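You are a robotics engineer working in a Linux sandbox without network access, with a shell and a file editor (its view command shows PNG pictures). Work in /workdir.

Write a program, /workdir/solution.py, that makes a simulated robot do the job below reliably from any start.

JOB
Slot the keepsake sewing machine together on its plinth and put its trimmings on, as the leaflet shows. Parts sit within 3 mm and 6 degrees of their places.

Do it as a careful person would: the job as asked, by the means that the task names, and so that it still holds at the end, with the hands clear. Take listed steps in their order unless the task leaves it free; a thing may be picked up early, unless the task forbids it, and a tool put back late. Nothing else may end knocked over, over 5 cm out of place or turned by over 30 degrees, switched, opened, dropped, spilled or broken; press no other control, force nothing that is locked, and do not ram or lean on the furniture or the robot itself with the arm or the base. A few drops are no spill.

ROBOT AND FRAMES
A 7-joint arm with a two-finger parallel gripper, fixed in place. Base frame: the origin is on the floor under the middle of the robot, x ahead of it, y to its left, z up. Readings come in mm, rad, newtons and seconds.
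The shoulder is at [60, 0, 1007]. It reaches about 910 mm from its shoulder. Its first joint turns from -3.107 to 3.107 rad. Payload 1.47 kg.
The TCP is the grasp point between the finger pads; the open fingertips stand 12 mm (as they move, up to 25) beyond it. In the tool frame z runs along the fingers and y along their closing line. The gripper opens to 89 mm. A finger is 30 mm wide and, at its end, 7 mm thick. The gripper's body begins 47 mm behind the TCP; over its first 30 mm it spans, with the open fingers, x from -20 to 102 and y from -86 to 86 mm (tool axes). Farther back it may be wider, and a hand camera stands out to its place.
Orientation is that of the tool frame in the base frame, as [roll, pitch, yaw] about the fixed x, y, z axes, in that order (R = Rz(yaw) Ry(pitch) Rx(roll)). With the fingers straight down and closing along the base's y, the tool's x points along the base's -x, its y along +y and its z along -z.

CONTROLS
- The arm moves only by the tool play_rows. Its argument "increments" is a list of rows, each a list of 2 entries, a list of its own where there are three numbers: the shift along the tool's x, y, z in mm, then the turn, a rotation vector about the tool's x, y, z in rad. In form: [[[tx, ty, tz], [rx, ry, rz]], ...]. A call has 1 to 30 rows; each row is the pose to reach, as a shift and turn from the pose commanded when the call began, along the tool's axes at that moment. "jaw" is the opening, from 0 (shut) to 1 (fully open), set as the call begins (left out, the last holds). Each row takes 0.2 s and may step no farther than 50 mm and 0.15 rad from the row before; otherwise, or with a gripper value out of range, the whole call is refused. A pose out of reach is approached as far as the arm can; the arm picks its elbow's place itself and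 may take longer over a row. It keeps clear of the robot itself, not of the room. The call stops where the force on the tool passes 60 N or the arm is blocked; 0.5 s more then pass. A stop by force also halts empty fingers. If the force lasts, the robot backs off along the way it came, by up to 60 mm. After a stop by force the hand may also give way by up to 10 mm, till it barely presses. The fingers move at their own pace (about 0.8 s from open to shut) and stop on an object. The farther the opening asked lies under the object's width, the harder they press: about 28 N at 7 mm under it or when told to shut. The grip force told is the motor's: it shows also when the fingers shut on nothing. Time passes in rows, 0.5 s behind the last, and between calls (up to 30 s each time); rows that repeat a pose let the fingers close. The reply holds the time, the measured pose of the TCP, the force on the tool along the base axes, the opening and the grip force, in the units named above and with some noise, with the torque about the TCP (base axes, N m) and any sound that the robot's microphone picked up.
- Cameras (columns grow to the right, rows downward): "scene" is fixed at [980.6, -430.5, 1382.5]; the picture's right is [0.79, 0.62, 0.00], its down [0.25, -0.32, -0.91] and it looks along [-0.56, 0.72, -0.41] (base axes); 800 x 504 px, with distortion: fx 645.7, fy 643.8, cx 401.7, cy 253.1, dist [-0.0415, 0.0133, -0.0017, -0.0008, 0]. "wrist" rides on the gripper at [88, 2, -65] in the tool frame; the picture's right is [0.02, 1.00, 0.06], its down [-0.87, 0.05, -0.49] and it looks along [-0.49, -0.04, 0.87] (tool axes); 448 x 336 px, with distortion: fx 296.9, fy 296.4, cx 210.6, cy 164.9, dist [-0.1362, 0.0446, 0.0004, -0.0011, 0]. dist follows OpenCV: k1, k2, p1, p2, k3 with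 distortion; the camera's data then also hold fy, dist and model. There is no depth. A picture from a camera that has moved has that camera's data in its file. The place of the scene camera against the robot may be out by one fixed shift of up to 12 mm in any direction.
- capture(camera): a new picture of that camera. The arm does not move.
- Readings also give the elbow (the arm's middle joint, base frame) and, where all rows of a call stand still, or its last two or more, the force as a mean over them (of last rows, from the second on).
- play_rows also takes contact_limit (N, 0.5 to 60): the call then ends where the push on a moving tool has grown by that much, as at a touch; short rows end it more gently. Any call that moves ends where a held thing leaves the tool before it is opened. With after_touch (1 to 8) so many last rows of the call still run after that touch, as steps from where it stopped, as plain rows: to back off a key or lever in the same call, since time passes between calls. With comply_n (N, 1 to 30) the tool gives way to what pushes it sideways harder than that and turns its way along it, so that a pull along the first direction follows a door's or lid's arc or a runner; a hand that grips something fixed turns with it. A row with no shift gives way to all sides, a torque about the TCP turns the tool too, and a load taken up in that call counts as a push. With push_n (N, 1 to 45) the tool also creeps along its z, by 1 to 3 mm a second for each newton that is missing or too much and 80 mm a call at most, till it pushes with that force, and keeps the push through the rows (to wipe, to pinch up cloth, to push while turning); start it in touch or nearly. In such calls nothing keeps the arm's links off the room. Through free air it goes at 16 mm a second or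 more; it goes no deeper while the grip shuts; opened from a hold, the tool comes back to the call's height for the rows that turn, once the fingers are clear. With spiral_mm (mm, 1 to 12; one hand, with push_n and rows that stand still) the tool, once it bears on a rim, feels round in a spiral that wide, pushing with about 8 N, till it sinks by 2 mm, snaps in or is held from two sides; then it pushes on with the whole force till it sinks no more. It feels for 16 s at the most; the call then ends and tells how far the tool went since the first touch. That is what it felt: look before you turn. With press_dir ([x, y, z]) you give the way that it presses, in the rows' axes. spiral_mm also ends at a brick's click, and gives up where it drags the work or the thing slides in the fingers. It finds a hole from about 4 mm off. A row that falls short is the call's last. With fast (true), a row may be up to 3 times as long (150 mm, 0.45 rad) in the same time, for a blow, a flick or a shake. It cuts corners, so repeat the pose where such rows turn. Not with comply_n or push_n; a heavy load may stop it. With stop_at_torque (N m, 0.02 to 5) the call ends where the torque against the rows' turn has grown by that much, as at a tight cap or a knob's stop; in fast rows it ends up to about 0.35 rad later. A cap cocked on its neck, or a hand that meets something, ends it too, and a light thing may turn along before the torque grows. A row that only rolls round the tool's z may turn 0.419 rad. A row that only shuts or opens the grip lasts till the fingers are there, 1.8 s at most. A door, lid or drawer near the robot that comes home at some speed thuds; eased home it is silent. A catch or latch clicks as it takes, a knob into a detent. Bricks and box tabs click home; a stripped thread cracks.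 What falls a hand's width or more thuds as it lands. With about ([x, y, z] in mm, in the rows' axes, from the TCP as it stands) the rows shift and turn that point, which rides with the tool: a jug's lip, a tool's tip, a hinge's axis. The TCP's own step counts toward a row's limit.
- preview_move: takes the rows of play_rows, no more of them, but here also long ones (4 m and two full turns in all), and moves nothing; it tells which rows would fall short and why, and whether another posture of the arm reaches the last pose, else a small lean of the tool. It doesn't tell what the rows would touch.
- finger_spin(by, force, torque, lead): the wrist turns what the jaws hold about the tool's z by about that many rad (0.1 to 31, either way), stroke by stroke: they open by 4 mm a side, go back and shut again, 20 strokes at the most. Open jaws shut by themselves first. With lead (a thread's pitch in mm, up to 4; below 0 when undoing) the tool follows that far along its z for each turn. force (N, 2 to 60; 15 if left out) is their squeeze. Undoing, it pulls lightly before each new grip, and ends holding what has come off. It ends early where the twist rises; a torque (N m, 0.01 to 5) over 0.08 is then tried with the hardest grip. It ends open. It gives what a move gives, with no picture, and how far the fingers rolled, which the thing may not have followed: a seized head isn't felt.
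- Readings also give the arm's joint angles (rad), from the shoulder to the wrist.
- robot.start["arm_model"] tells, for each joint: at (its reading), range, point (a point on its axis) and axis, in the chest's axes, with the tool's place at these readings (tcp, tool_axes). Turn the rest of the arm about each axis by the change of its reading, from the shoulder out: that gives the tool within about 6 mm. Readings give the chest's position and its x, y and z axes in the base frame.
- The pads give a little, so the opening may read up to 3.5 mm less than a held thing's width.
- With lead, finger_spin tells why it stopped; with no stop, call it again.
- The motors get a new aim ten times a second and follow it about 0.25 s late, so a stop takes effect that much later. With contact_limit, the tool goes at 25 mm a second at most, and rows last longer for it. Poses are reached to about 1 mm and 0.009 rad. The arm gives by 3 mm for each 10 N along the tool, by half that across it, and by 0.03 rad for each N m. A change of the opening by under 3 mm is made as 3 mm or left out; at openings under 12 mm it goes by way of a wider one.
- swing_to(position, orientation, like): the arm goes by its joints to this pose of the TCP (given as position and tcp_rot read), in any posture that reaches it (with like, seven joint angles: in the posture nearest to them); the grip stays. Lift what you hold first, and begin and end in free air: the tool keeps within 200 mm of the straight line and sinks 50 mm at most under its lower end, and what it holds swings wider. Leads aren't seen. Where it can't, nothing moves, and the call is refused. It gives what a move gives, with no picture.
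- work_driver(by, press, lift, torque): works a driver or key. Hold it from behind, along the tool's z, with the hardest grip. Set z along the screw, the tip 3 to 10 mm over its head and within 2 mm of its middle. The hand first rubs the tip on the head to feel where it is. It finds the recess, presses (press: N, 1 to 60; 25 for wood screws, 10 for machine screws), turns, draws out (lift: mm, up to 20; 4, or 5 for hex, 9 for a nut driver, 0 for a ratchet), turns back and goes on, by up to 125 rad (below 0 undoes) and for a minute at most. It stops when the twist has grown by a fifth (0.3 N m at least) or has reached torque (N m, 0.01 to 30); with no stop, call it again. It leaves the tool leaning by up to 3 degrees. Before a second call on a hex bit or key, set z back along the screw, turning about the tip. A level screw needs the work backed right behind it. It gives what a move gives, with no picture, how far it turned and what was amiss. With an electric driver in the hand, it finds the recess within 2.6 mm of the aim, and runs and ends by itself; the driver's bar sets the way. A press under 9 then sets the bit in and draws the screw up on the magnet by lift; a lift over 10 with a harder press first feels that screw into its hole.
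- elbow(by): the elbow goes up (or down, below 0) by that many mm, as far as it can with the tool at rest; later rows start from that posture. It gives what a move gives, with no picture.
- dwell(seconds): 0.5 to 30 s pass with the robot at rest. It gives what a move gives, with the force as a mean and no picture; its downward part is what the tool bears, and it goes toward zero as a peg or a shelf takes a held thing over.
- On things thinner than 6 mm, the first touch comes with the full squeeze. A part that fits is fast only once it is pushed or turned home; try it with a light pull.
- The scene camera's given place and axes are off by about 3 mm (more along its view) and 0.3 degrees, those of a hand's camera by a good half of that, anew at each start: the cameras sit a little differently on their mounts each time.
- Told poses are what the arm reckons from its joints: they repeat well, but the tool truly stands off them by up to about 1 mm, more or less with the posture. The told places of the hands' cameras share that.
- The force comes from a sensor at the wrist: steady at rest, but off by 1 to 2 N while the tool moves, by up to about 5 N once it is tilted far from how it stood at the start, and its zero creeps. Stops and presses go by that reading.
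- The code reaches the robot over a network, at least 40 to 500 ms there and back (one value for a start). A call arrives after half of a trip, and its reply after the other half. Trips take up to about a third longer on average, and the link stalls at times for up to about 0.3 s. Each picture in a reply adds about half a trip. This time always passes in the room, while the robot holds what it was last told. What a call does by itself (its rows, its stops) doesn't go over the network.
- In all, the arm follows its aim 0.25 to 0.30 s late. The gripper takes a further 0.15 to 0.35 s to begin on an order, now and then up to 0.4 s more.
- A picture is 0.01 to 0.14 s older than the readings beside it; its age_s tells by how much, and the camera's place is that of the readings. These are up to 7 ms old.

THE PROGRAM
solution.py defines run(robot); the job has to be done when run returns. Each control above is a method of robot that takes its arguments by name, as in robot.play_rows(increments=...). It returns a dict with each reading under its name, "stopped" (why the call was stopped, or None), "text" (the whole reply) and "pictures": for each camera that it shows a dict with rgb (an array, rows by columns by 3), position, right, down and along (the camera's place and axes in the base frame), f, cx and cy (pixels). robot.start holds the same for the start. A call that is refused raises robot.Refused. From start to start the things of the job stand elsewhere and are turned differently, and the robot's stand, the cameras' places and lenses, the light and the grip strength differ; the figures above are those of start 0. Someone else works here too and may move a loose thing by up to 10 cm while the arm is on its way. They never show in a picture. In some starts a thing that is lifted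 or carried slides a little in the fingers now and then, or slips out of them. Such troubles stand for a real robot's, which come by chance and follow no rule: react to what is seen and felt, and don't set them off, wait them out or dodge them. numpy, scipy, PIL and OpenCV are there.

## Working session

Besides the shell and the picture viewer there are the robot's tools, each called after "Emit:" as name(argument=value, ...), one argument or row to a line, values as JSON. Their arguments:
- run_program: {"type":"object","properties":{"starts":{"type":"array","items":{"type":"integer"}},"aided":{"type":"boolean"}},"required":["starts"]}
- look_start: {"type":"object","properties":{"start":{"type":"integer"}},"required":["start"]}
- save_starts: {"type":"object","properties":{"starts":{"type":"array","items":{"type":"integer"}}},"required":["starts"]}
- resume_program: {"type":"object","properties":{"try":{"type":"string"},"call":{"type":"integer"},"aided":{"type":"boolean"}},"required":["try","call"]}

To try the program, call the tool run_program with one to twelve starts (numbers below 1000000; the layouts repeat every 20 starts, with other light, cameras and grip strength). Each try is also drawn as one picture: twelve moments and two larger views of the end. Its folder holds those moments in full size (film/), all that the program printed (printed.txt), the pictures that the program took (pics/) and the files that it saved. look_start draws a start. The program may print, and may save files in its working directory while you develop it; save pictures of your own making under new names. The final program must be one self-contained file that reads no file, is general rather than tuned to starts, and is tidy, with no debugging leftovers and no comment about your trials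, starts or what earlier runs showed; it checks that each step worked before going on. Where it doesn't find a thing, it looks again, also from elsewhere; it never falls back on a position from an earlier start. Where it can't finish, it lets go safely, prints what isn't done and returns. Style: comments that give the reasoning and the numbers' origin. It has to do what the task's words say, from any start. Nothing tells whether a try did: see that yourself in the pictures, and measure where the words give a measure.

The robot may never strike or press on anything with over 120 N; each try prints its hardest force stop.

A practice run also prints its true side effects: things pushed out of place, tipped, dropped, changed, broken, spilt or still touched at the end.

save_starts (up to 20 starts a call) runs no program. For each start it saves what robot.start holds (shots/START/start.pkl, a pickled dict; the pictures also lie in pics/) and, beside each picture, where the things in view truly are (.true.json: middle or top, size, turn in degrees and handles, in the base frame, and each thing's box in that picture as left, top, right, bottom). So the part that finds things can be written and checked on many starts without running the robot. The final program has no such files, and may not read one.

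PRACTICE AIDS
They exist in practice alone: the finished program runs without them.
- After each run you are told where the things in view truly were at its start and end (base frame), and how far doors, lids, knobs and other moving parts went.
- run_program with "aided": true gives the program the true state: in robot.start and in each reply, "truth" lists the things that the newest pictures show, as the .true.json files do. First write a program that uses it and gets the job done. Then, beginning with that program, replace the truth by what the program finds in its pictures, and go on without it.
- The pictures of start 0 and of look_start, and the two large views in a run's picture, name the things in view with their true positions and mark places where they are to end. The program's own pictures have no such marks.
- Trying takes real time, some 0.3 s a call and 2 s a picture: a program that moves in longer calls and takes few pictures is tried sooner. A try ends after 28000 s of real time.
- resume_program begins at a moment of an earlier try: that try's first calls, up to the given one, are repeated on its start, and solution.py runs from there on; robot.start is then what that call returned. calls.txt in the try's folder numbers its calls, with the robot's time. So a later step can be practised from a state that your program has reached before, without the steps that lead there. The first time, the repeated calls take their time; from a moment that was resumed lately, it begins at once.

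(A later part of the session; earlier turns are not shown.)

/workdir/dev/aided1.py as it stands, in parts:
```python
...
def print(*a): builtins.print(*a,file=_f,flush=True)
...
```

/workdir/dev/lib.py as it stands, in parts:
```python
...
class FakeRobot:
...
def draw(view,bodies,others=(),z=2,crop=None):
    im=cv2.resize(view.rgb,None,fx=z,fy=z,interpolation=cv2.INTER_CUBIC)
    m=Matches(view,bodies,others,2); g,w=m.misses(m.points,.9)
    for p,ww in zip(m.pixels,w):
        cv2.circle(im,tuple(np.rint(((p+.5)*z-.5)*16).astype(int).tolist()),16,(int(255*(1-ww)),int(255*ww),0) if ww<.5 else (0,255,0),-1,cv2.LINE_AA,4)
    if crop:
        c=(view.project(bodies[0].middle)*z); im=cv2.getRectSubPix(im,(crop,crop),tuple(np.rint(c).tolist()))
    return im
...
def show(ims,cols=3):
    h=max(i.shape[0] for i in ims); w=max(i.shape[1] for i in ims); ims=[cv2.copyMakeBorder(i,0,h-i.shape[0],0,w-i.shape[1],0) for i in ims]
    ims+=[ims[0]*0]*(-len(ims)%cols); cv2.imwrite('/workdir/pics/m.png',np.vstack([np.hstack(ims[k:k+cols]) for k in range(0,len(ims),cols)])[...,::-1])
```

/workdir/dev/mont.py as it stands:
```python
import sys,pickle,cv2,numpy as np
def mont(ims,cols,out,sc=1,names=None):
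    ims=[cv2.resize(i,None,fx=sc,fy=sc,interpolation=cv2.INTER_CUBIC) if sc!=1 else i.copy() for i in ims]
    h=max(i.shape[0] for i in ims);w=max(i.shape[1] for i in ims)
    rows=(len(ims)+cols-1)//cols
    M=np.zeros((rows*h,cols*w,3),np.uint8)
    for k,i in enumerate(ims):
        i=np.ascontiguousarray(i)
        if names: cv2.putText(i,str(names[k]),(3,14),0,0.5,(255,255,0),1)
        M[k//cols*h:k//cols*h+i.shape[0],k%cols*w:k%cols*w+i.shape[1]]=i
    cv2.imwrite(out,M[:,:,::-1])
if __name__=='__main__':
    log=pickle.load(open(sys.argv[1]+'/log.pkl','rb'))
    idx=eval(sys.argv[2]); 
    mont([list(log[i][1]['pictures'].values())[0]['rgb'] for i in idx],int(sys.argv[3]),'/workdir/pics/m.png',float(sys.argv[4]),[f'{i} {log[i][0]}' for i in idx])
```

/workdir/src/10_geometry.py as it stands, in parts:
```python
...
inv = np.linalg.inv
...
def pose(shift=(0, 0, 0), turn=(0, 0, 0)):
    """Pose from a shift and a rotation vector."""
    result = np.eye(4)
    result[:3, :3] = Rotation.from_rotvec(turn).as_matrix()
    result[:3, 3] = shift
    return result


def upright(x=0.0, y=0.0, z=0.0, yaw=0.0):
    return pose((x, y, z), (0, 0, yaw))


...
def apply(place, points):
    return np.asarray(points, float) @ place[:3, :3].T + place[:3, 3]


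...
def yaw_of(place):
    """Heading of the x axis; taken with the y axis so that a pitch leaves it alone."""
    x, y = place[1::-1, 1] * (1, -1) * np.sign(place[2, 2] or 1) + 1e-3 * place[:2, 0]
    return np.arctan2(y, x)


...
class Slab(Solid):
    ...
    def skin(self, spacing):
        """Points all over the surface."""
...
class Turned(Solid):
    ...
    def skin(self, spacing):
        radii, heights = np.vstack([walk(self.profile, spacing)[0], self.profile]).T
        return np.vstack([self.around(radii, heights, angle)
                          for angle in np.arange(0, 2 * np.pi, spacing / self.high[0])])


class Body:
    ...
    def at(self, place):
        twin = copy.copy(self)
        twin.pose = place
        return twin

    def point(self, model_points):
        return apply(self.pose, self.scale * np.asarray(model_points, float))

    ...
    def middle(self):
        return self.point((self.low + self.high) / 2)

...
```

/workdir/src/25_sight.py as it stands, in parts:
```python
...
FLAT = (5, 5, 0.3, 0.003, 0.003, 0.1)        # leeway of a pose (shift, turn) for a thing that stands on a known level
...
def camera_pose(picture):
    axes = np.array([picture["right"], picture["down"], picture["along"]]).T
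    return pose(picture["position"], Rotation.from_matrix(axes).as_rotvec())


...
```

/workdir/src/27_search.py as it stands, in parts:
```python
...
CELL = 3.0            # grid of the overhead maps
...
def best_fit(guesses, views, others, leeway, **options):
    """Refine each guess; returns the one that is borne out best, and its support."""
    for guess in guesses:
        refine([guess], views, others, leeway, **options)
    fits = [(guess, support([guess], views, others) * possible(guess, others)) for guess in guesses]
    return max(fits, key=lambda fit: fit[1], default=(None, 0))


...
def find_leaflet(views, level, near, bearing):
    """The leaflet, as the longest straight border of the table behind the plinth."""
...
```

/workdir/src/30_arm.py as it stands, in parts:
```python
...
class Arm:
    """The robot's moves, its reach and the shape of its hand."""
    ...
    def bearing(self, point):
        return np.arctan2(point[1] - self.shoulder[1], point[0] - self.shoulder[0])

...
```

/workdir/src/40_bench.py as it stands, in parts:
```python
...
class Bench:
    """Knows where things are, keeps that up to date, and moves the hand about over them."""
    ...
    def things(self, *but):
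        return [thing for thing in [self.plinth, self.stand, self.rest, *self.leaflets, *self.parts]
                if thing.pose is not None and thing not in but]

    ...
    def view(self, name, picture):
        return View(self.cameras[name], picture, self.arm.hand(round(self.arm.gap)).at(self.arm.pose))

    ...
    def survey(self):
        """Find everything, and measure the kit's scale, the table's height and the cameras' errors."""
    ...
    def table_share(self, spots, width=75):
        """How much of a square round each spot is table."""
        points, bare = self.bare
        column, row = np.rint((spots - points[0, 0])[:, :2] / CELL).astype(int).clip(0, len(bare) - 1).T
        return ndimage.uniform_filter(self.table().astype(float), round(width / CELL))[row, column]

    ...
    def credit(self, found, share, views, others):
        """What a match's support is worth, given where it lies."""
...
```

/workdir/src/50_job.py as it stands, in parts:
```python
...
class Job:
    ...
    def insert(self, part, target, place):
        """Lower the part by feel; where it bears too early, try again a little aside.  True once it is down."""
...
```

```bash
cd /workdir && cat dev/lib.py dev/harness.py dev/surv5.py; ls runs/036_start210/pics | head -50; cat runs/036_start210/pics/$(ls runs/036_start210/pics | grep json | sed -n 5p)
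```

```text
"""exec the src files into one namespace for offline work"""
import pickle,glob,sys,time,json,os
sys.path.insert(0,'/workdir/dev')
from mont import mont
for _p in sorted(glob.glob('/workdir/src/*.py')): exec(compile(open(_p).read(),_p,'exec'))
np.set_printoptions(precision=2,suppress=True,linewidth=170)
RUNS=sorted(glob.glob('/workdir/runs/009_*'))+['/workdir/runs/008_start%d'%i for i in (20,24,29)]
def load(r): return pickle.load(open(r+'/log.pkl','rb'))
MODELS={'plinth':PLINTH,'machine side':SIDE,'head plate':HEAD_PLATE,'hand wheel':WHEEL,'heart sign':SIGN,'spool deck':DECK,'yellow mini':KINDS['yellow spool'].solids,'purple mini':KINDS['purple spool'].solids,'pincushion':PINCUSHION,'thimble':THIMBLE,'parts stand':STAND,'grey rest':REST}
def tb(t,name,solids,s,flip=0):
    b=Body(name,solids,None,s); b.pose=upright(*t['centre'],np.radians(t['yaw'])+flip)@pose(-(b.low+b.high)/2*s); b.tilt=t['tilt']; return b
def tscale(rep):
    g=lambda n:[t for t in rep['truth'] if n in t['name']]
    return (g('plinth')[0]['size'][0]+g('plinth')[0]['size'][1]+g('machine side')[0]['size'][0]+g('machine side')[0]['size'][2])/(270+138+99)
def tbodies(rep,s): return [tb(t,k,m,s) for t in rep['truth'] for k,m in MODELS.items() if k in t['name']]
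class FakeRobot:
    def __init__(s,start): s.start=start
def mkviews(log):
    arm=Arm(FakeRobot(log[0][1])); D=dict(log)
    cams={'wrist':Camera(D['over1']['pictures']['wrist'],True),'scene':Camera(log[0][1]['pictures']['scene'],False)}
    cache={}
    def V(n):
        if n not in cache:
            rep=D[n]; arm.state=rep; k=list(rep['pictures'])[0]
            v=View(cams[k],rep['pictures'][k],arm.hand(round(arm.gap)).at(arm.pose)); v.rgb=rep['pictures'][k]['rgb']; v.rep=rep; v.name=n; cache[n]=v
        return cache[n]
    return arm,cams,V
def draw(view,bodies,others=(),z=2,crop=None):
    im=cv2.resize(view.rgb,None,fx=z,fy=z,interpolation=cv2.INTER_CUBIC)
    m=Matches(view,bodies,others,2); g,w=m.misses(m.points,.9)
    for p,ww in zip(m.pixels,w):
        cv2.circle(im,tuple(np.rint(((p+.5)*z-.5)*16).astype(int).tolist()),16,(int(255*(1-ww)),int(255*ww),0) if ww<.5 else (0,255,0),-1,cv2.LINE_AA,4)
    if crop:
        c=(view.project(bodies[0].middle)*z); im=cv2.getRectSubPix(im,(crop,crop),tuple(np.rint(c).tolist()))
    return im
def rel(a,b): d=inv(a)@b; return np.r_[d[:3,3],np.degrees(turn_of(d))]
KEY={'plinth':'wood','machine side':'teal','head plate':'pink','hand wheel':'gold','heart sign':'red','spool deck':'cream','yellow mini':'yellow','purple mini':'purple','pincushion':'plush','thimble':'silver','parts stand':'grey','grey rest':'grey'}
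def restore(r,e):
    """job as it was before event e of a harness run; V(n) gives view n"""
    r='/workdir/runs/'+r; log=load(r); ev=pickle.load(open(r+'/events.pkl','rb'))[e]
    job=Job(FakeRobot(log[0][1])); b=job.bench; b.level=ev['level']; job.held=ev['held']
    for t,p in zip([b.plinth,b.stand,b.rest]+b.parts,ev['poses']): t.pose=p; t.scale=ev['scale']
    for n,f in ev['fix'].items(): b.cameras[n].fix=f
    b.leaflets=[Body('leaflet',LEAFLET,*l) for l in ev.get('leaflets',[])]; b.rest.scale=ev.get('rest',.93)
    for c in b.cameras.values(): c.paper=ev.get('paper',PAPER)
    if ev.get('bare'): g=grid((0,0,0),480); b.bare=g-g[0,0]+ev['bare'][0],np.unpackbits(ev['bare'][1]).reshape(320,320)>0
    if 'leaflet' in ev and (T:=[t for _,r in log for t in r.get('truth',[]) if 'leaflet' in t['name']]):
        T=T[0]; b.leaflets=[Body('leaflet',LEAFLET,upright(*T['centre'][:2],ev['level'],np.radians(T['yaw']))@upright(0,-T['size'][1]/2),T['size'][0]/420)]
    b.machine+=[b.parts[i] for i in ev['built']]; b.arm.state=ev['state']
    def V(n):
        rep=log[n][1]; old=b.arm.state; b.arm.state=rep; k=list(rep['pictures'])[0]
        v=b.view(k,rep['pictures'][k]); v.rgb=rep['pictures'][k]['rgb']; v.rep=rep; b.arm.state=old; return v
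    return job,b,V,ev,log
def show(ims,cols=3):
    h=max(i.shape[0] for i in ims); w=max(i.shape[1] for i in ims); ims=[cv2.copyMakeBorder(i,0,h-i.shape[0],0,w-i.shape[1],0) for i in ims]
    ims+=[ims[0]*0]*(-len(ims)%cols); cv2.imwrite('/workdir/pics/m.png',np.vstack([np.hstack(ims[k:k+cols]) for k in range(0,len(ims),cols)])[...,::-1])

# ===== development harness (not part of the final program) =====
import pickle, time, traceback, types
_f=open('dbg.txt','w'); _log=[]; _truth={}; _t0=time.time(); _run=run; _job=[]; _events=[]
np.set_printoptions(precision=2,suppress=True,linewidth=200)
def dbg(*a): print(*a,file=_f,flush=True)
_KEY={'side':'machine side','yellow spool':'yellow mini','purple spool':'purple mini','rest':'grey rest','leaflet':'keepsake'}
class _Robot:
    def __init__(s,r): s.r=r; s.start=r.start; s.Refused=r.Refused; s.last=r.start; _log.append(('start',r.start))
    def __getattr__(s,n):
        def call(**k):
            rep=getattr(s.r,n)(**k)
            if n=='capture': _log.append(('p%d'%len(_log),{**s.last,**rep})); _moved(rep)
            else:
                s.last=rep
                odd=[l for l in rep['text'].split('\n') if l.startswith(('heard','out of reach'))]
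                if n=='swing_to' or odd or rep['stopped'] and 'as was asked' not in rep['stopped']: dbg('     !',n,odd,rep['stopped'],'z=%.0f'%rep['position'][2])
            return rep
        return call
def _moved(rep):
    for t in rep.get('truth',[]):
        n=t['name']
        if 'side' in n or _cur and _KEY.get(_cur[0],_cur[0]) in n: _truth[n]=t['centre']; continue
        if n in _truth and norm(np.subtract(_truth[n],t['centre']))>2.5: dbg('     TRUTH moved',n,np.subtract(t['centre'],_truth[n]),'tilt',t['tilt']); _truth[n]=t['centre']
        _truth.setdefault(n,t['centre'])
_cur=[]
def _err(b,back=1):
    ts=[t for _,r in _log[-back:] for t in r.get('truth',[]) if _KEY.get(b.name,b.name) in t['name']]
    if b.pose is None: return 'NONE'
    if not ts: return '@%s t%.0f'%(b.middle.round(),np.degrees(tilt_of(b.pose)))
    t=min(ts[::-1],key=lambda t:norm(t['centre']-b.middle)); return 'err%s t%.0f/%d'%((b.middle-t['centre']).round(1),np.degrees(tilt_of(b.pose)),t['tilt'])
def _snap(tag,**k):
    b=_job[0].bench
    _events.append(dict(tag=tag,n=len(_log),level=b.level,scale=b.plinth.scale,fix={n:c.fix for n,c in b.cameras.items()},held=_job[0].held,state={k:v for k,v in b.arm.state.items() if k!='pictures'},
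        poses=[t.pose for t in [b.plinth,b.stand,b.rest]+b.parts],leaflets=[(l.pose,l.scale) for l in b.leaflets],paper=b.cameras['wrist'].paper,rest=b.rest.scale,bare=b.bare and (b.bare[0][0,0],np.packbits(b.bare[1])) if tag in ('transfer','hunt') else None,built=[b.parts.index(p) for p in b.machine[1:]],**k))
def _wrap(cls,name,after=None):
    old=getattr(cls,name)
    def new(s,*a,**k):
        b=_job[0].bench; t=time.time()
        _snap(name,args=[b.parts.index(x) if isinstance(x,Part) and x in b.parts else [v.n for v in x] if isinstance(x,list) and x and isinstance(x[0],View) else tuple(x) if isinstance(x,Grip) else x if isinstance(x,np.ndarray) else None for x in a])
        e=len(_events)-1; r=old(s,*a,**k)
        if after: dbg('  [e%d p%d] %s'%(e,len(_log)-1,name),*after(s,r,*a),*(['(%.0fs)'%(time.time()-t)] if time.time()-t>8 else []))
        return r
    setattr(cls,name,new)
_view=Bench.view
def _v(s,*a): v=_view(s,*a); v.n=len(_log)-1; return v
Bench.view=_v
_sup=[]; _support=support; _best=best_fit; _fits=[]
def support(*a): r=_support(*a); _sup.append(round(float(r),2)); return r
def best_fit(*a,**k): r=_best(*a,**k); _fits.append((r[0],round(float(r[1]),2))); return r
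def _rel(a,b): d=b@inv(a); return np.r_[(b-a)[:3,3],np.degrees(turn_of(d))].round(1)
_wrap(Bench,'survey',lambda s,r:['level %.1f scale %.3f'%(s.level,s.plinth.scale),[f[1] for f in _fits if f[1]>.2],_err(s.leaflets[0],99)]+['\n      %s %s'%(b.name,_err(b,99)) for b in [s.plinth,s.stand,s.rest]+s.parts])
_wrap(Bench,'track',lambda s,r,t,v:[t.name,r,_fits[-1][1],_err(t,len(v))])
_wrap(Bench,'track_machine',lambda s,r,v:[r,_sup[-1],_rel(_events[-1]['poses'][0],s.plinth.pose)[[0,1,2,5]],_err(s.plinth,len(v))])
_wrap(Bench,'find_machine',lambda s,r,v:[_fits[-1][1],_err(s.plinth,len(v))])
_wrap(Bench,'hunt',lambda s,r,p,near,v:[p.name,_err(p,3)])
_wrap(Bench,'identify',lambda s,r,p,v,c:[p.name,c.round(),'%.2f'%r[1],[f[1] for f in _fits[-4:]],r[0] and _err(r[0],3)])
_wrap(Bench,'take_stock',lambda s,r,n:['lost:']+[t.name for t in [s.stand,s.rest]+s.parts if t.pose is None])
_wrap(Planner,'transfer',lambda s,r,t,*a:[s.part.name,'->',t.base.name]+([None] if r is None else ['cost %.1f w%.0f open%d lean %.2f room %.1f'%(r[0].cost,r[0].width,r[0].opening,np.pi-tilt_of(r[1]@r[0].pose),s.room(r[1]@r[0].pose,r[0].opening))]))
_wrap(Job,'pick',lambda s,r,p,g:['gap',s.arm.gap])
_wrap(Job,'check_hold',lambda s,r,p,v:['SLID' if _events[-1]['held'] is not s.held else '',[f[1] for f in _fits[-2:]],_rel(_events[-1]['held'],inv(s.arm.pose)@_fits[-1][0].pose)[[0,1,2,4]],_err(p,len(v))])
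_wrap(Job,'sits',lambda s,r,p,v:[r,_fits[-1][1],_rel(p.pose,_fits[-1][0].pose),_err(p,len(v))])
_feel=Arm.feel; _fl=[]
def _f2(s,t,way,force):
    r=_feel(s,t,way,force); _fl.append((round(float(r)-4,1),np.round(s.state['ft_force']).astype(int).tolist()))
    if force in(3,4,5) and r>1.2: dbg('     feel',force,'short %.1f'%r,s.state['ft_force'])
    return r
Arm.feel=_f2
_press=Job.press
def _p2(s,home,*a):
    _fl.clear(); r=_press(s,home,*a); dbg('     press %.1f'%r,*_fl); return r
Job.press=_p2
_fit=Job.fit
def _fit2(s,p): _cur[:]=[p.name]; dbg('==',p.name,'t=%.0f real=%.0f'%(s.arm.state['time_s'],time.time()-_t0),np.round(s.arm.state['joint angles'],1)); return _fit(s,p)
Job.fit=_fit2
def _sb(s,*a): Exception.__init__(s,*a); dbg('  SETBACK',*a)
Setback.__init__=_sb
_init=Job.__init__
def _i(s,r): _job.append(s); _init(s,r)
Job.__init__=_i
def run(robot):
    r=_Robot(robot)
    try:
        _run(r)
        b=_job[0].bench; dbg('END t=%.0f real=%.0f built %d'%(b.arm.state['time_s'],time.time()-_t0,len(b.machine)-1))
    except Exception: dbg('CRASH',traceback.format_exc()); raise
    finally: pickle.dump(_log,open('log.pkl','wb')); pickle.dump(_events,open('events.pkl','wb'))
import lib
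from lib import *
K={'side':'machine side','yellow spool':'yellow mini','purple spool':'purple mini'}
_sm=Bench.standing_matches
def sm(s,t,v):
    for f in _sm(s,t,v): fits.setdefault(t.name[:4],[]).append(round(float(f[1]),2)); yield f
Bench.standing_matches=sm
for r in sys.argv[1:]:
    log=load('/workdir/runs/'+r); b=Bench(FakeRobot(log[0][1])); it=iter(log[1:]); t=time.time(); fits={}
    def look(name='wrist'):
        n,rep=next(it); b.arm.state=rep; return b.view(name,rep['pictures'][name])
    b.look=look; b.travel=lambda *a:None; b.arm.lift_elbow=lambda *a:None
    b.survey(); T=[t for _,rep in log[:12] for t in rep['truth']]
    print(r,'%.0fs'%(time.time()-t),{k:fits[k] for k in ('spoo','yell','purp','thim','pinc','rest')})
    print('  ',[None if x.pose is None else round(float(min(norm(t['centre']-x.middle) for t in T if K.get(x.name,x.name) in t['name'])),1) for x in [b.plinth,b.stand,b.rest]+b.parts],flush=True)
000_scene.json
000_scene.png
000_wrist.json
000_wrist.png
003_wrist.json
003_wrist.png
007_wrist.json
007_wrist.png
010_wrist.json
010_wrist.png
014_wrist.json
014_wrist.png
018_wrist.json
018_wrist.png
022_wrist.json
022_wrist.png
025_wrist.json
025_wrist.png
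029_wrist.json
029_wrist.png
033_wrist.json
033_wrist.png
037_wrist.json
037_wrist.png
040_wrist.json
040_wrist.png
046_wrist.json
046_wrist.png
047_scene.json
047_scene.png
052_wrist.json
052_wrist.png
058_wrist.json
058_wrist.png
067_wrist.json
067_wrist.png
068_scene.json
068_scene.png
071_wrist.json
071_wrist.png
072_scene.json
072_scene.png
080_wrist.json
080_wrist.png
081_scene.json
081_scene.png
085_wrist.json
085_wrist.png
090_wrist.json
090_wrist.png
{"position": [416.0, 324.1, 1099.6], "right": [0.6884, 0.7252, 0.0143], "down": [0.6107, -0.5901, 0.5282], "along": [0.3914, -0.3549, -0.8491], "f": 303.5, "cx": 213.3, "cy": 167.0, "fy": 302.6, "dist": [-0.0598, 0.0019, 0.0011, 0.0004, 0], "model": "radial", "age_s": 0.037}
```

Emit:
save_starts(
  starts=[205,210,211,214],
)

```text
shots/205: start.pkl, pics/000_scene.true.json, pics/000_wrist.true.json
shots/210: start.pkl, pics/000_scene.true.json, pics/000_wrist.true.json
shots/211: start.pkl, pics/000_scene.true.json, pics/000_wrist.true.json
shots/214: start.pkl, pics/000_scene.true.json, pics/000_wrist.true.json
```

```bash
cd /workdir && cat src/30_arm.py; cat dev/mont.py | head -30; cat dev/odd.sh
```

```text
# ------------------------------------------------------------ the arm and hand

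WIDEST = 89.0
POST = (-105, 165)        # the post on the robot's own platform; the arm touches it with its middle line 105 mm away

# The hand as traced in the cameras' pictures: its body in the tool frame, a finger from the middle of its pad's tip.
PALM = [Slab(outline((-20, -47), (-38, -150), (-38, -300), (38, -300), (38, -150), (30, -47)), 100, ON_EDGE),
        Slab(rectangle(-57, -30, -120, -80), 32, ON_EDGE)]
FINGER = [Slab(outline((-15, -38), (15, -38), (15, 0, 3), (-15, 0, 3)), 7, upright(y=3.7) @ ON_EDGE, "black"),
          Slab(rectangle(-10, 10, -38, -9), 6, upright(y=10) @ ON_EDGE)]


class Setback(Exception):
    """A step did not work out; the text says how."""


class OutOfReach(Setback):
    """The arm did not get where it was sent."""


def fingertip(gap):
    """How far the tips stand beyond the TCP: they swing on 55 mm links, from 12 (open) to 25."""
    return 12 + np.sqrt(55 ** 2 - (gap / 2 - 9) ** 2) - 42


@lru_cache(maxsize=None)
def fingers(gap):
    half, tip = gap / 2, fingertip(gap)
    knuckle = np.array([52 + 0.78 * half, -41 - 0.55 * half])
    links = outline((half + 1, tip - 38), (min(half + 1, 15), -47), (45, -85), knuckle - (0, 9), knuckle,
                    (half + 17, tip - 38))
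    one = [solid.moved(upright(0, half, tip)) for solid in FINGER] + [Slab(links, 30, ACROSS)]
    return one + [solid.moved(HALF_TURN) for solid in one]


class Arm:
    """The robot's moves, its reach and the shape of its hand."""

    def __init__(self, robot):
        self.robot, self.state, self.asked_gap = robot, robot.start, WIDEST
        model, chest = robot.start["arm_model"], np.array(robot.start["chest position"])
        self.points, self.axes, self.zeros = chest + model["point"], np.array(model["axis"]), model["at"]
        self.ranges = np.array(model["range"])
        self.tool = pose(chest + model["tcp"], Rotation.from_matrix(np.array(model["tool_axes"]).T).as_rotvec())
        self.shoulder, elbow, wrist = self.points[[1, 3, 5]]
        self.span, self.wrist = norm(elbow - self.shoulder) + norm(wrist - elbow), apply(inv(self.tool), wrist)
        self.home = self.pose
        self.mount = inv(self.pose) @ camera_pose(robot.start["pictures"]["wrist"])
        camera = apply(self.mount, (0, 0, -15))[::2]
        self.bracket = [Slab(rectangle(-15, 15, -15, 15), 30, self.mount @ upright(z=-15)),
                        Slab(outline((35, -116), (35, -128), camera - (0, 6), camera + (0, 6)), 14, ON_EDGE)]

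    @property
    def pose(self):
        return pose(self.state["position"], Rotation.from_euler("xyz", self.state["tcp_rot"]).as_rotvec())

    @property
    def gap(self):
        return self.state["finger_gap"]

    @property
    def holds(self):
        return self.gap > self.asked_gap + 1.2

    @lru_cache(maxsize=None)
    def hand(self, gap):
        """The hand in the tool frame, at an opening in whole mm."""
        return Body("hand", PALM + self.bracket + fingers(gap), np.eye(4))

    @lru_cache(maxsize=None)
    def skin(self, gap):
        return np.vstack([apply(solid.place, solid.skin(7 if solid in PALM else 4)) for solid in self.hand(gap).solids])

    def slack(self, target):
        """How much farther the arm could stretch at this pose."""
        shoulder = apply(inv(target), self.shoulder)
        return self.span - np.hypot(norm(shoulder[:2]) - norm(self.wrist[:2]), shoulder[2] - self.wrist[2])

    def within_reach(self, target, rise):
        """The pose, drawn towards the robot till it can be reached, also `rise` higher."""
        inward = pose(-apply(upright(yaw=self.bearing(target[:3, 3])), (2, 0, 0)))
        for _ in range(150):
            if min(self.slack(target), self.slack(raised(target, rise))) > 8:
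                break
            target = inward @ target
        return target

    def chain(self, angles):
        """Each joint's line (point, axis) at these angles, and the tool's pose."""
        moved, lines = np.eye(4), []
        for point, axis, change in zip(self.points, self.axes, angles - self.zeros):
            lines.append((apply(moved, point), moved[:3, :3] @ axis))
            moved = moved @ about(point, axis * change)
        return np.array(lines), moved @ self.tool

    def post_room(self, angles):
        """How far the upper arm and the forearm keep from the post."""
        joints = self.chain(angles)[0][[1, 3, 5], 0, :2]
        return norm(np.linspace(joints[:2], joints[1:], 12) - POST, axis=2).min() - 105

    def nearer(self, angles, target, elbow_free):
        """One damped Newton step of the joints towards a pose; also tells the error before it, 300 mm to the rad."""
        lines, reached = self.chain(angles)
        error = np.r_[target[:3, 3] - reached[:3, 3], 300 * turn_of(target @ inv(reached))]
        jacobian = np.array([np.r_[np.cross(axis, reached[:3, 3] - point), 300 * axis] for point, axis in lines]).T
        jacobian[:, 2] *= elbow_free
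        step = np.linalg.solve(jacobian.T @ jacobian + 100 * np.eye(7), jacobian.T @ error)
        return angles + step * 0.4 / max(0.4, np.abs(step).max()), norm(error)

    def joints_for(self, target):
        """Joint angles that reach the pose with the elbow on top, or None."""
        bearing = self.bearing(target[:3, 3])
        angles = np.array([bearing, 0.3, 0, 1.8, 0, 1.0, wrap(bearing - yaw_of(target))])
        for _ in range(30 if self.slack(target) > 4 else 0):
            angles, error = self.nearer(angles, target, False)
            if error < 1:
                return np.r_[angles[:6], wrap(angles[6])]
        return None

    def follow(self, angles, course):
        """The joints' angles along a course; the robot too moves them as little as it can."""
        steps = itertools.accumulate(course, lambda now, place: self.nearer(now, place, True)[0], initial=angles)
        return np.array(list(steps))

    def overrun(self, course):
        """How far a joint would come into the last 0.05 rad of its range.

        The last 18 mm before the post count as well, at 30 mm to the rad.
        """
        now = np.array(self.state["joint angles"])
        low, high = np.minimum(self.ranges[:, 0] + 0.05, now - 0.02), np.maximum(self.ranges[:, 1] - 0.05, now + 0.02)
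        angles = self.follow(now, course)
        intrusion = min(18, self.post_room(now) - 2) - min(map(self.post_room, angles[::-3]))
        return max(np.abs(angles - angles.clip(low, high)).max(), intrusion / 30)

    def strain(self, target):
        """How awkward a pose is, 0 for an easy one.

        It grows near the last joint's stops, the robot's column or post, a stretched arm, a twisted or straight wrist.
        """
        angles = self.joints_for(target)
        if angles is None:
            return np.inf
        nearest = self.radius(apply(target, [self.mount[:3, 3], self.wrist * UP])).min()
        excess = [abs(angles[6]) - 2.8, 280 - nearest, 28 - self.post_room(angles), 15 - self.slack(target),
                  abs(angles[4]) - 1.6, min(0.5, 0.3 - angles[5])]
        return float(np.maximum(excess, 0) @ (4, 0.04, 0.3, 0.3, 3, 2))

    def bearing(self, point):
        return np.arctan2(point[1] - self.shoulder[1], point[0] - self.shoulder[0])

    def radius(self, points):
        return norm((points - self.shoulder)[..., :2], axis=-1)

    @staticmethod
    def course(start, target, step, turn=None, turn_step=0.12):
        """Evenly spaced poses that end at the target."""
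        if turn is None:
            turn = wrap(yaw_of(target) - yaw_of(start))
        rest = turn_of(inv(upright(yaw=turn) @ start) @ target)
        shift = target[:3, 3] - start[:3, 3]
        count = int(max(norm(shift) / step, (abs(turn) + norm(rest)) / turn_step)) + 1
        poses = []
        for share in np.arange(1, count + 1) / count:
            poses.append(upright(yaw=turn * share) @ start @ pose(turn=rest * share))
            poses[-1][:3, 3] = start[:3, 3] + shift * share
        return poses

    def play(self, poses, **options):
        """Go through the poses; returns why the robot stopped, or None.

        Rows are reckoned from the measured pose, so each move takes out the lag that the last one left.
        """
        for first in range(0, len(poses), 24):       # 24 rows turn by less than half a turn
            steps = [inv(self.pose) @ place for place in poses[first:first + 24]]
            rows = [[step[:3, 3].tolist(), turn_of(step).tolist()] for step in steps]
            try:
                self.state = self.robot.play_rows(increments=rows, **options)
            except self.robot.Refused as refusal:       # the last call fell short of where this one begins
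                raise OutOfReach("the arm fell short") from refusal
            if self.state["stopped"]:
                return self.state["stopped"]
        return None

    def go(self, stations, step):
        """Move through free air by way of the stations, `step` mm a row."""
        fine = [place for start, end in zip([self.pose, *stations], stations)
                for place in self.course(start, end, step / 8, None, 0.02)]
        rows = [self.pose]
        for place, following in zip(fine, fine[1:]):
            ahead = inv(rows[-1]) @ following
            if norm(ahead[:3, 3]) > step or norm(turn_of(ahead)) > 0.125:
                rows.append(place)
        if stopped := self.play(rows[1:] + fine[-1:]):
            raise (OutOfReach if "robot's body" in stopped else Setback)(stopped)
        if norm(self.pose[:3, 3] - stations[-1][:3, 3]) > 6:       # it takes 7 N to hold the arm back so far
            if norm(self.state["ft_force"]) > 5.5:
                raise Setback("the hand was held up")
            raise OutOfReach("the arm fell short")

    def feel(self, target, way, force):
        """Creep at the target along a line till the push has grown by `force`; returns how far short the hand ends."""
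        start = pose(way * (way @ (self.pose - target)[:3, 3])) @ target
        stopped = self.play(self.course(start, target, 2.5), contact_limit=force)
        if stopped and "force" not in stopped:
            raise Setback(stopped)
        short = (self.pose - target)[:3, 3]
        if not stopped:
            # Without a stop the arm is left sprung, by nearly a millimetre a newton; later rows would carry that on.
            if norm(short) > 6 + norm(self.state["ft_force"]):
                raise OutOfReach("the arm fell short")
            if abs(way @ short) > 1.2:
                self.play([pose(way * (way @ short)) @ self.pose])
        return norm(short)

    def settle(self):
        """The arm creeps on by a millimetre after a move, which a picture's age would turn into an error."""
        self.state = self.robot.dwell(seconds=0.5)

    @property
    def flipped(self):
        """Coming through its straight line, the wrist may have turned over; so it reaches little."""
        *_, twist, bend, _ = self.state["joint angles"]
        return abs(twist) > 1.8 and bend < 0

    def swing(self, target, then):
        """Go by the joints, into the posture from which the pose `then` is reached with the elbow on top."""
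        if (angles := self.joints_for(then)) is not None:
            like = self.follow(angles, self.course(then, target, 10))[-1]
            position, orientation = target[:3, 3].tolist(), Rotation.from_matrix(target[:3, :3]).as_euler("xyz")
            with suppress(self.robot.Refused):
                self.state = self.robot.swing_to(position=position, orientation=orientation.tolist(),
                                                 like=like.tolist())

    def lift_elbow(self, in_free_air):
        """The arm lets its elbow wander sideways as the hand turns, till the first or the last joint runs out."""
        _, upper_arm, swing, *_, roll = self.state["joint angles"]
        if abs(swing) > (0.15 if abs(roll) > 2.85 else 0.6) and upper_arm > 0.15:
            self.state = self.robot.elbow(by=200)
        # With the upper arm upright the elbow can go no higher.
        if abs(self.state["joint angles"][2]) > 1 and in_free_air and not self.flipped:
            self.swing(self.pose, self.pose)

    def set_gap(self, gap):
        self.asked_gap = gap
        self.play([self.pose], jaw=float(np.clip(gap / WIDEST, 0, 1)))

import sys,pickle,cv2,numpy as np
def mont(ims,cols,out,sc=1,names=None):
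    ims=[cv2.resize(i,None,fx=sc,fy=sc,interpolation=cv2.INTER_CUBIC) if sc!=1 else i.copy() for i in ims]
    h=max(i.shape[0] for i in ims);w=max(i.shape[1] for i in ims)
    rows=(len(ims)+cols-1)//cols
    M=np.zeros((rows*h,cols*w,3),np.uint8)
    for k,i in enumerate(ims):
        i=np.ascontiguousarray(i)
        if names: cv2.putText(i,str(names[k]),(3,14),0,0.5,(255,255,0),1)
        M[k//cols*h:k//cols*h+i.shape[0],k%cols*w:k%cols*w+i.shape[1]]=i
    cv2.imwrite(out,M[:,:,::-1])
if __name__=='__main__':
    log=pickle.load(open(sys.argv[1]+'/log.pkl','rb'))
    idx=eval(sys.argv[2]); 
    mont([list(log[i][1]['pictures'].values())[0]['rgb'] for i in idx],int(sys.argv[3]),'/workdir/pics/m.png',float(sys.argv[4]),[f'{i} {log[i][0]}' for i in idx])
#!/bin/bash
# odd.sh RUN: the lines of dbg.txt that are not routine
grep -v "^      [a-z].* err\[\|track_machine True\|check_hold  \|pick gap\| track .* True\|! elbow\|sits True\|press -\?[01]\.[0-9] \|-> plinth cost [012]\." /workdir/runs/$1/dbg.txt | awk '/^==/{h=$0;next} {if(h)print h; h=""; print}' | cut -c1-${2:-170}
```

```bash
cd /workdir/dev && cat >> lib.py <<'EOF'
_load=load
def load(r):
    """unaided runs: rebuild a log from pics/ (needs save_starts for that start; finger gap unknown)"""
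    if os.path.exists(r+'/log.pkl'): return _load(r)
    n=r.split('start')[-1]; st=pickle.load(open('/workdir/shots/%s/start.pkl'%n,'rb')); arm=Arm(FakeRobot(st))
    T=json.load(open('/workdir/shots/%s/pics/000_scene.true.json'%n)); st['truth']=T if isinstance(T,list) else list(T.values())[0]
    log=[('start',st)]; last=st
    for f in sorted(glob.glob(r+'/pics/*.json'),key=lambda f:int(os.path.basename(f).split('_')[0]))[2:]:
        p=json.load(open(f)); p['rgb']=cv2.imread(f[:-4]+'png')[...,::-1].copy(); k=f.split('_')[-1][:-5]
        rep={**last,'pictures':{k:p},'truth':[]}
        if k=='wrist':
            h=camera_pose(p)@inv(arm.mount); rep['position']=h[:3,3].tolist(); rep['tcp_rot']=Rotation.from_matrix(h[:3,:3]).as_euler('xyz').tolist()
        last=rep; log.append((os.path.basename(f)[:-5],rep))
    return log
EOF
python3 surv5.py 036_start210; python3 - <<'EOF'
import sys; sys.path.insert(0,'/workdir/dev')
from lib import *
log=load('/workdir/runs/036_start210')
mont([list(log[i][1]['pictures'].values())[0]['rgb'] for i in range(1,13)],4,'/workdir/pics/m.png',0.8,[log[i][0] for i in range(1,13)])
EOF
```

```text
Traceback (most recent call last):
  File "/workdir/dev/surv5.py", line 13, in <module>
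    b.survey(); T=[t for _,rep in log[:12] for t in rep['truth']]
                                                    ~~~^^^^^^^^^
TypeError: 'float' object is not iterable
```

View /workdir/pics/m.png

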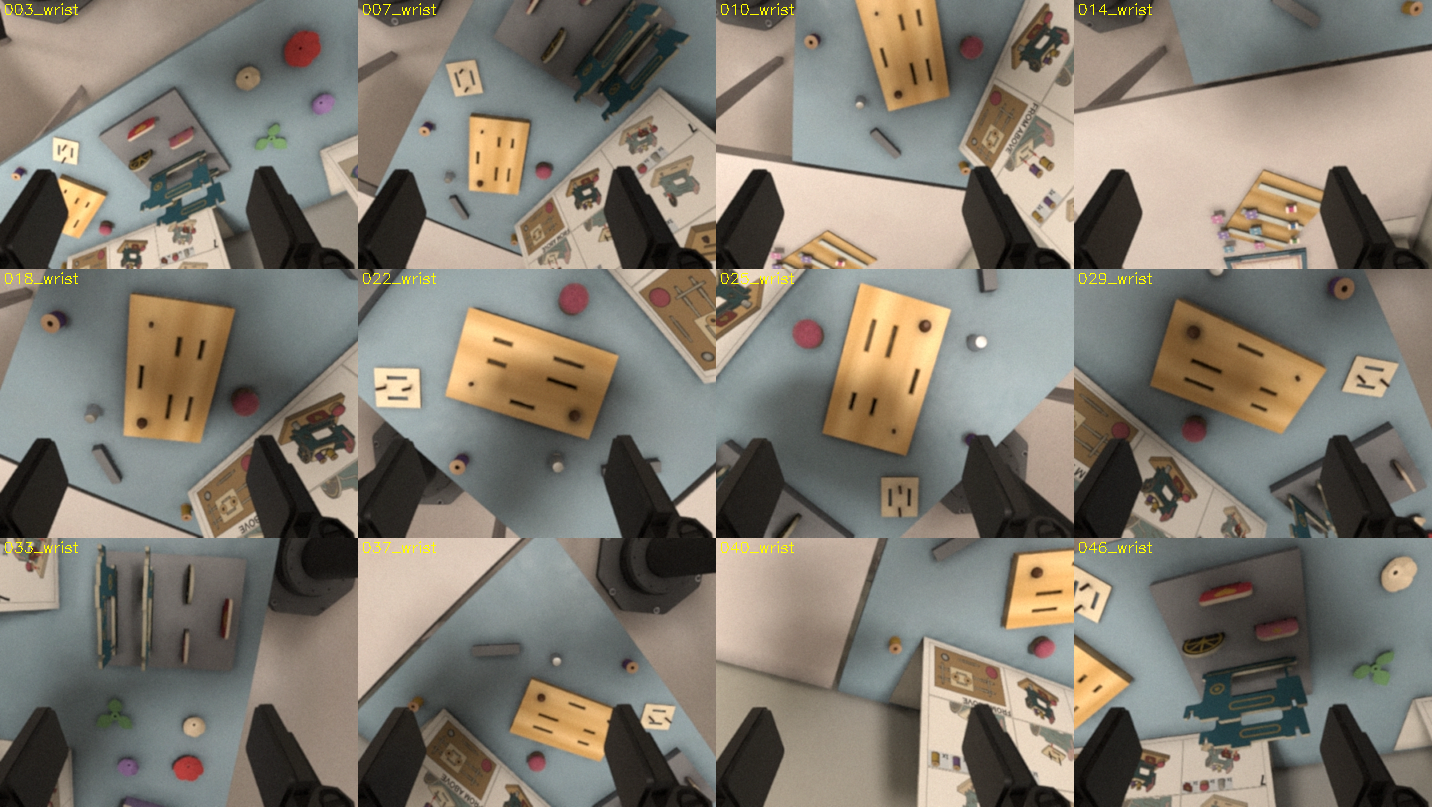

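```bash
cd /workdir/dev && python3 -c "
import json; d=json.load(open('/workdir/shots/210/pics/000_scene.true.json')); print({k:(type(v).__name__) for k,v in d.items()}); print([v for v in d.values() if isinstance(v,list)][0][0])" && sed -i "s/else list(T.values())\[0\]/else [v for v in T.values() if isinstance(v,list)][0]/" lib.py && python3 surv5.py 036_start210
```

```text
{'time_s': 'float', 'things': 'list'}
{'name': 'slotted plinth', 'centre': [500.0, 293.0, 755.0], 'size': [165.0, 97.0, 27.0], 'yaw': -28.0, 'tilt': 0, 'foot_top_z': [741.0, 768.0], 'box': [379, 337, 521, 404]}
036_start210 43s {'spoo': [0.08, 0.66], 'yell': [0.34, 0.03, 0.05, 0.04, 0.08, 0.0, 0.0, 0.0, 0.0, 0.0, 0.07, 0.0, 0.05, 0.04, 0.34, 0.03, 0.01, 0.05, 0.09, 0.0, 0.02], 'purp': [0.09, 0.0, 0.06, 0.06, 0.04, 0.02, 0.03, 0.03, 0.07, 0.02, 0.0], 'thim': [0.0, 0.38, 0.08, 0.0, 0.0, 0.0, 0.0, 0.07, 0.0, 0.16, 0.26, 0.14, 0.03, 0.0, 0.11, 0.12, 0.38, 0.01, 0.02, 0.08, 0.0, 0.03], 'pinc': [0.57], 'rest': [0.56]}Traceback (most recent call last):
  File "/workdir/dev/surv5.py", line 15, in <module>
    print('  ',[None if x.pose is None else round(float(min(norm(t['centre']-x.middle) for t in T if K.get(x.name,x.name) in t['name'])),1) for x in [b.plinth,b.stand,b.rest]+b.parts],flush=True)
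                                                        ~~~^^^^^^^^^^^^^^^^^^^^^^^^^^^^^^^^^^^^^^^^^^^^^^^^^^^^^^^^^^^^^^^^^^^^^^^^^^^^
ValueError: min() iterable argument is empty
```

```bash
cd /workdir/dev && sed -i "s/if K.get(x.name,x.name) in t\['name'\])),1)/if K.get(x.name,x.name) in t['name']),default=np.nan)),1)/; s/round(float(min(norm/round(float(min((norm/" surv5.py && cat > s210.py <<'EOF'
from lib import *
_sm=Bench.standing_matches
def sm(s,t,v):
    for f in _sm(s,t,v):
        if 'spool' in t.name and f[1]>.07: print(t.name,f[0].middle.round(),'%.2f credit %.2f'%(f[1],s.credit(*f,v,s.things())), 'table',s.table_share(f[0].skin(),CELL).mean())
        yield f
Bench.standing_matches=sm
log=load('/workdir/runs/036_start210'); b=Bench(FakeRobot(log[0][1])); it=iter(log[1:]); vs=[]
def look(name='wrist'):
    n,rep=next(it); b.arm.state=rep; vs.append(b.view(name,rep['pictures'][name])); return vs[-1]
b.look=look; b.travel=lambda *a:None; b.arm.lift_elbow=lambda *a:None
b.survey()
for xy in ((735,231),(400,209)):
    for k in (5,6):
        f,s=best_fit([b.parts[k].at(upright(*xy,b.level))],vs[:-1],b.things(*b.parts[5:7]),FLAT); print(xy,b.parts[k].name,f.middle.round(),round(s,2))
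EOF
python3 s210.py
```

```text
spool deck [204. 613. 759.] 0.08 credit 0.08 table 1.0
spool deck [349. 308. 751.] 0.66 credit 0.66 table 1.0
yellow spool [400. 209. 751.] 0.34 credit 0.34 table 1.0
yellow spool [190. 603. 751.] 0.08 credit 0.08 table 1.0
yellow spool [364. 294. 751.] 0.07 credit 0.07 table 1.0
yellow spool [400. 209. 751.] 0.34 credit 0.34 table 1.0
yellow spool [188. 609. 751.] 0.09 credit 0.09 table 1.0
purple spool [240. 740. 751.] 0.09 credit 0.09 table 1.0
purple spool [191. 608. 751.] 0.07 credit 0.07 table 1.0
(735, 231) yellow spool [736. 232. 751.] 0.0
(735, 231) purple spool [736. 233. 751.] 0.0
(400, 209) yellow spool [400. 209. 751.] 0.34
(400, 209) purple spool [400. 209. 751.] 0.44
```

```bash
cd /workdir/dev && cat >> s210.py <<'EOF'
L=b.leaflets[0]; print(L.pose[:3,3],np.degrees(yaw_of(L.pose)),L.scale,L.middle,[t for t in log[0][1]['truth'] if 'leaflet' in t['name']])
print(apply(inv(L.pose),(735,231,750)), L.scale*210)
for v,(n,rep) in zip(vs,log[1:]): v.rgb=list(rep['pictures'].values())[0]['rgb']
show([draw(vs[i],[L],z=1.5) for i in (2,4,9,10)],2)
pickle.dump(0,open('/tmp/x','wb'))
EOF
python3 s210.py | tail -3
```

```text
(400, 209) purple spool [400. 209. 751.] 0.44
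[597.   394.92 739.76] -56.09591980452535 1.0563977778944074 [660.72 437.59 891.54] [{'name': 'keepsake leaflet', 'centre': [640.0, 457.0, 881.0], 'size': [411.0, 142.0, 281.0], 'yaw': -56.0, 'tilt': 0, 'foot_top_z': [741.0, 1022.0], 'box': [416, 130, 677, 388]}]
[213.01  23.12  10.36] 221.84353335782555
```

View /workdir/pics/m.png

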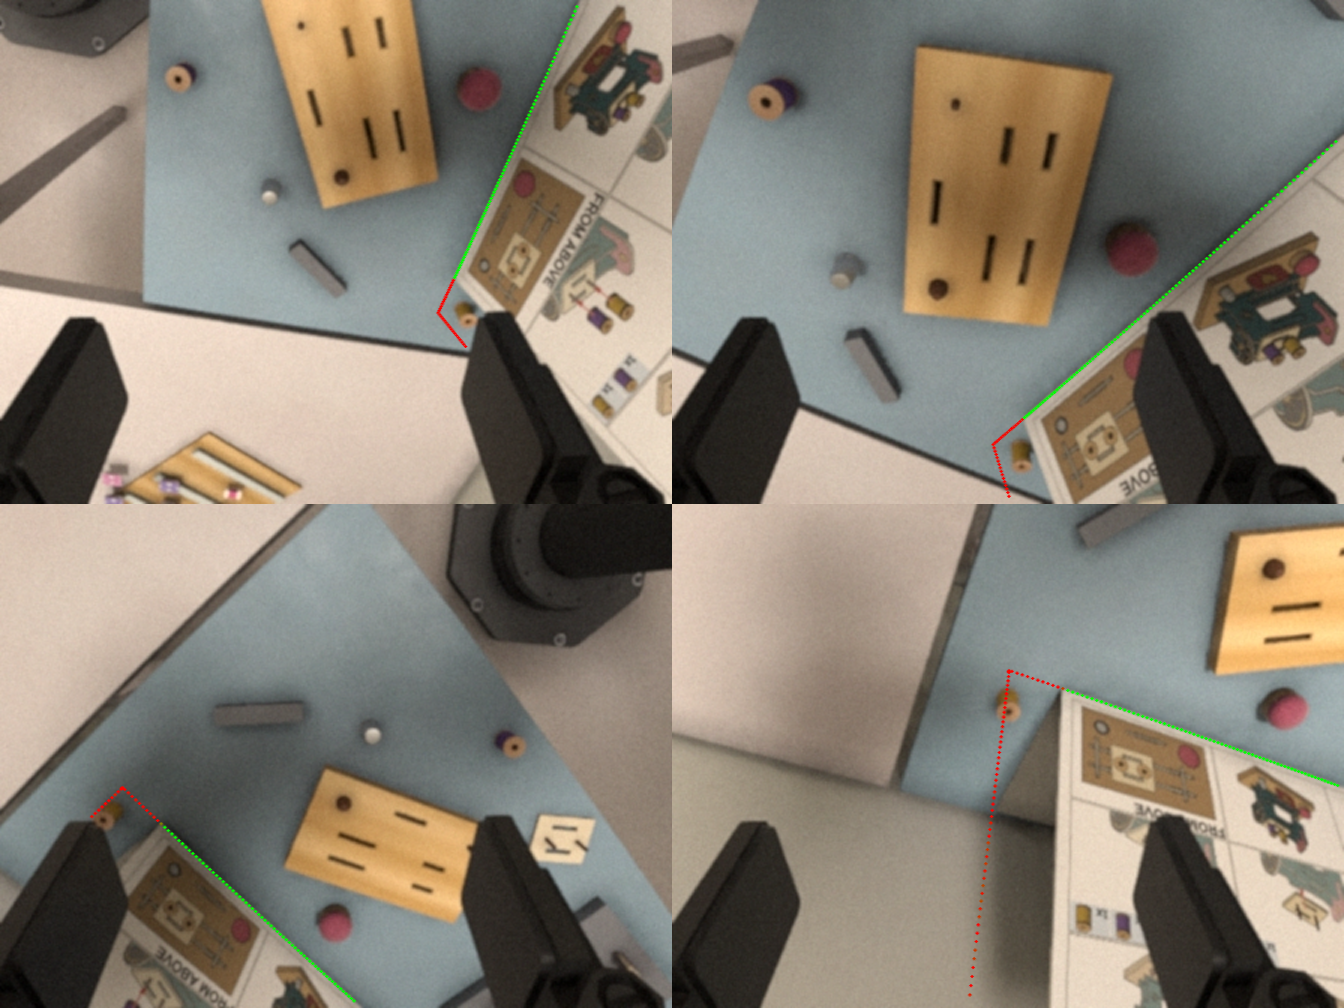

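```bash
cd /workdir/dev && cat > leaf.py <<'EOF'
"""leaflet fit regression: errors of left end, right end, foot line; caches the inputs of the last find_leaflet call"""
import lib
from lib import *
class Done(Exception): pass
for r in sys.argv[1:]:
    r=os.path.basename(r); c='/tmp/leaf_%s.pkl'%r
    log=load('/workdir/runs/'+r)[:16]; T=[t for _,rep in log for t in rep.get('truth',[]) if 'keepsake' in t['name']]
    if not T: continue
    T=T[0]; b=Bench(FakeRobot(log[0][1])); it=iter(log[1:])
    def look(name='wrist'):
        n,rep=next(it); b.arm.state=rep; return b.view(name,rep['pictures'][name])
    if not os.path.exists(c):
        b.look=look; b.travel=lambda *a:None; b.arm.lift_elbow=lambda *a:None; b.look_round=lambda t,n,d=0:[look() for _ in range(n)]; fl=b.find_leaflets
        def f(views):
            if len(views)>4: pickle.dump((len(views),b.level,b.plinth.pose,b.cameras['wrist'].fix,b.cameras['wrist'].paper),open(c,'wb')); raise Done
            fl(views)
        b.find_leaflets=f
        with suppress(Done): b.survey()
    n,b.level,b.plinth.pose,b.cameras['wrist'].fix,b.cameras['wrist'].paper=pickle.load(open(c,'rb'))
    it=iter(log[1:]); views=[look() for _ in range(n)]; t=time.time()
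    true=upright(*T['centre'][:2],b.level,np.radians(T['yaw']))@upright(0,-T['size'][1]/2); w=T['size'][0]/2
    bf=lib.best_fit; info=[]
    def bf2(g,*a,**k):
        xs=[apply(inv(true),x.pose[:3,3])[0] for x in g]; r=bf(g,*a,**k); info.append((round(min(xs)),round(max(xs)),round(float(r[1]),2))); return r
    lib.best_fit=bf2
    L=find_leaflet(views,b.level,b.plinth.middle,b.arm.bearing(b.plinth.middle)); lib.best_fit=bf
    e=apply(inv(true),L.point([(-210,0,0),(210,0,0)]))
    print(r,'w %.0f'%(2*w),'left %.0f right %.0f foot'%(e[0,0]+w,e[1,0]-w),e[:,1].round(),info,'%.0fs'%(time.time()-t),flush=True)
EOF
(python3 leaf.py 036_start210 035_start205 ../runs/034_* ../runs/033_* > /tmp/l1.txt 2>&1 &  python3 leaf.py ../runs/032_* ../runs/031_* ../runs/030_*  > /tmp/l2.txt 2>&1; wait); cat /tmp/l1.txt /tmp/l2.txt
```

```text
036_start210 w 411 left 11 right 44 foot [1. 0.] [(33, 105, 0.67)] 4s
035_start205 w 410 left 1 right 2 foot [-0.  1.] [(-35, 37, 0.66)] 4s
034_start121 w 451 left -0 right 0 foot [-1.  2.] [(-35, 37, 0.89)] 4s
034_start132 w 450 left 0 right 1 foot [-2.  2.] [(-36, 36, 0.8)] 3s
034_start133 w 395 left -0 right 0 foot [ 0. -0.] [(-36, 36, 0.82)] 3s
034_start134 w 447 left 0 right 1 foot [ 3. -1.] [(-35, 37, 0.89)] 3s
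034_start135 w 400 left 0 right 1 foot [-0.  1.] [(-35, 37, 0.8)] 4s
034_start138 w 427 left -0 right -0 foot [ 1. -0.] [(-37, 35, 0.85)] 4s
034_start144 w 390 left -1 right 1 foot [ 2. -0.] [(-37, 35, 0.87)] 4s
034_start145 w 410 left -0 right 1 foot [-1.  2.] [(-37, 35, 0.87)] 3s
033_start123 w 448 left -1 right -1 foot [ 1. -2.] [(-36, 36, 0.88)] 3s
033_start124 w 390 left -1 right 1 foot [2. 0.] [(-36, 36, 0.89)] 3s
033_start127 w 419 left -1 right -0 foot [-0. -1.] [(-37, 35, 0.87)] 3s
033_start129 w 427 left -1 right 1 foot [ 1. -0.] [(-37, 35, 0.86)] 3s
033_start130 w 411 left 0 right 0 foot [1. 0.] [(-36, 36, 0.79)] 3s
033_start131 w 432 left 0 right 0 foot [-1.  2.] [(-37, 35, 0.78)] 3s
033_start142 w 433 left 1 right 2 foot [-1. -0.] [(-35, 37, 0.9)] 3s
033_start166 w 424 left 1 right 2 foot [-2.  1.] [(-35, 37, 0.85)] 3s
032_start120 w 434 left -0 right -0 foot [ 1. -0.] [(-44, 28, 0.84)] 4s
032_start122 w 433 left -1 right -0 foot [-0.  1.] [(-37, 35, 0.89)] 4s
032_start125 w 410 left -1 right 0 foot [-1.  2.] [(-36, 36, 0.88)] 3s
032_start136 w 400 left -1 right -0 foot [ 1. -1.] [(-37, 35, 0.82)] 4s
032_start137 w 422 left 10 right 49 foot [ 1. -1.] [(38, 110, 0.58)] 4s
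032_start139 w 414 left -1 right 0 foot [-2.  3.] [(-37, 35, 0.81)] 4s
032_start146 w 424 left 1 right 2 foot [-1.  2.] [(-34, 38, 0.84)] 4s
032_start148 w 418 left -0 right 1 foot [-0.  3.] [(-43, 29, 0.81)] 4s
Traceback (most recent call last):
  File "/workdir/dev/leaf.py", line 7, in <module>
    log=load('/workdir/runs/'+r)[:16]; T=[t for _,rep in log for t in rep.get('truth',[]) if 'keepsake' in t['name']]
        ~~~~^^^^^^^^^^^^^^^^^^^^
  File "/workdir/dev/lib.py", line 61, in load
    n=r.split('start')[-1]; st=pickle.load(open('/workdir/shots/%s/start.pkl'%n,'rb')); arm=Arm(FakeRobot(st))
                                           ~~~~^^^^^^^^^^^^^^^^^^^^^^^^^^^^^^^^^^^^^^
FileNotFoundError: [Errno 2] No such file or directory: '/workdir/shots/118/start.pkl'
```

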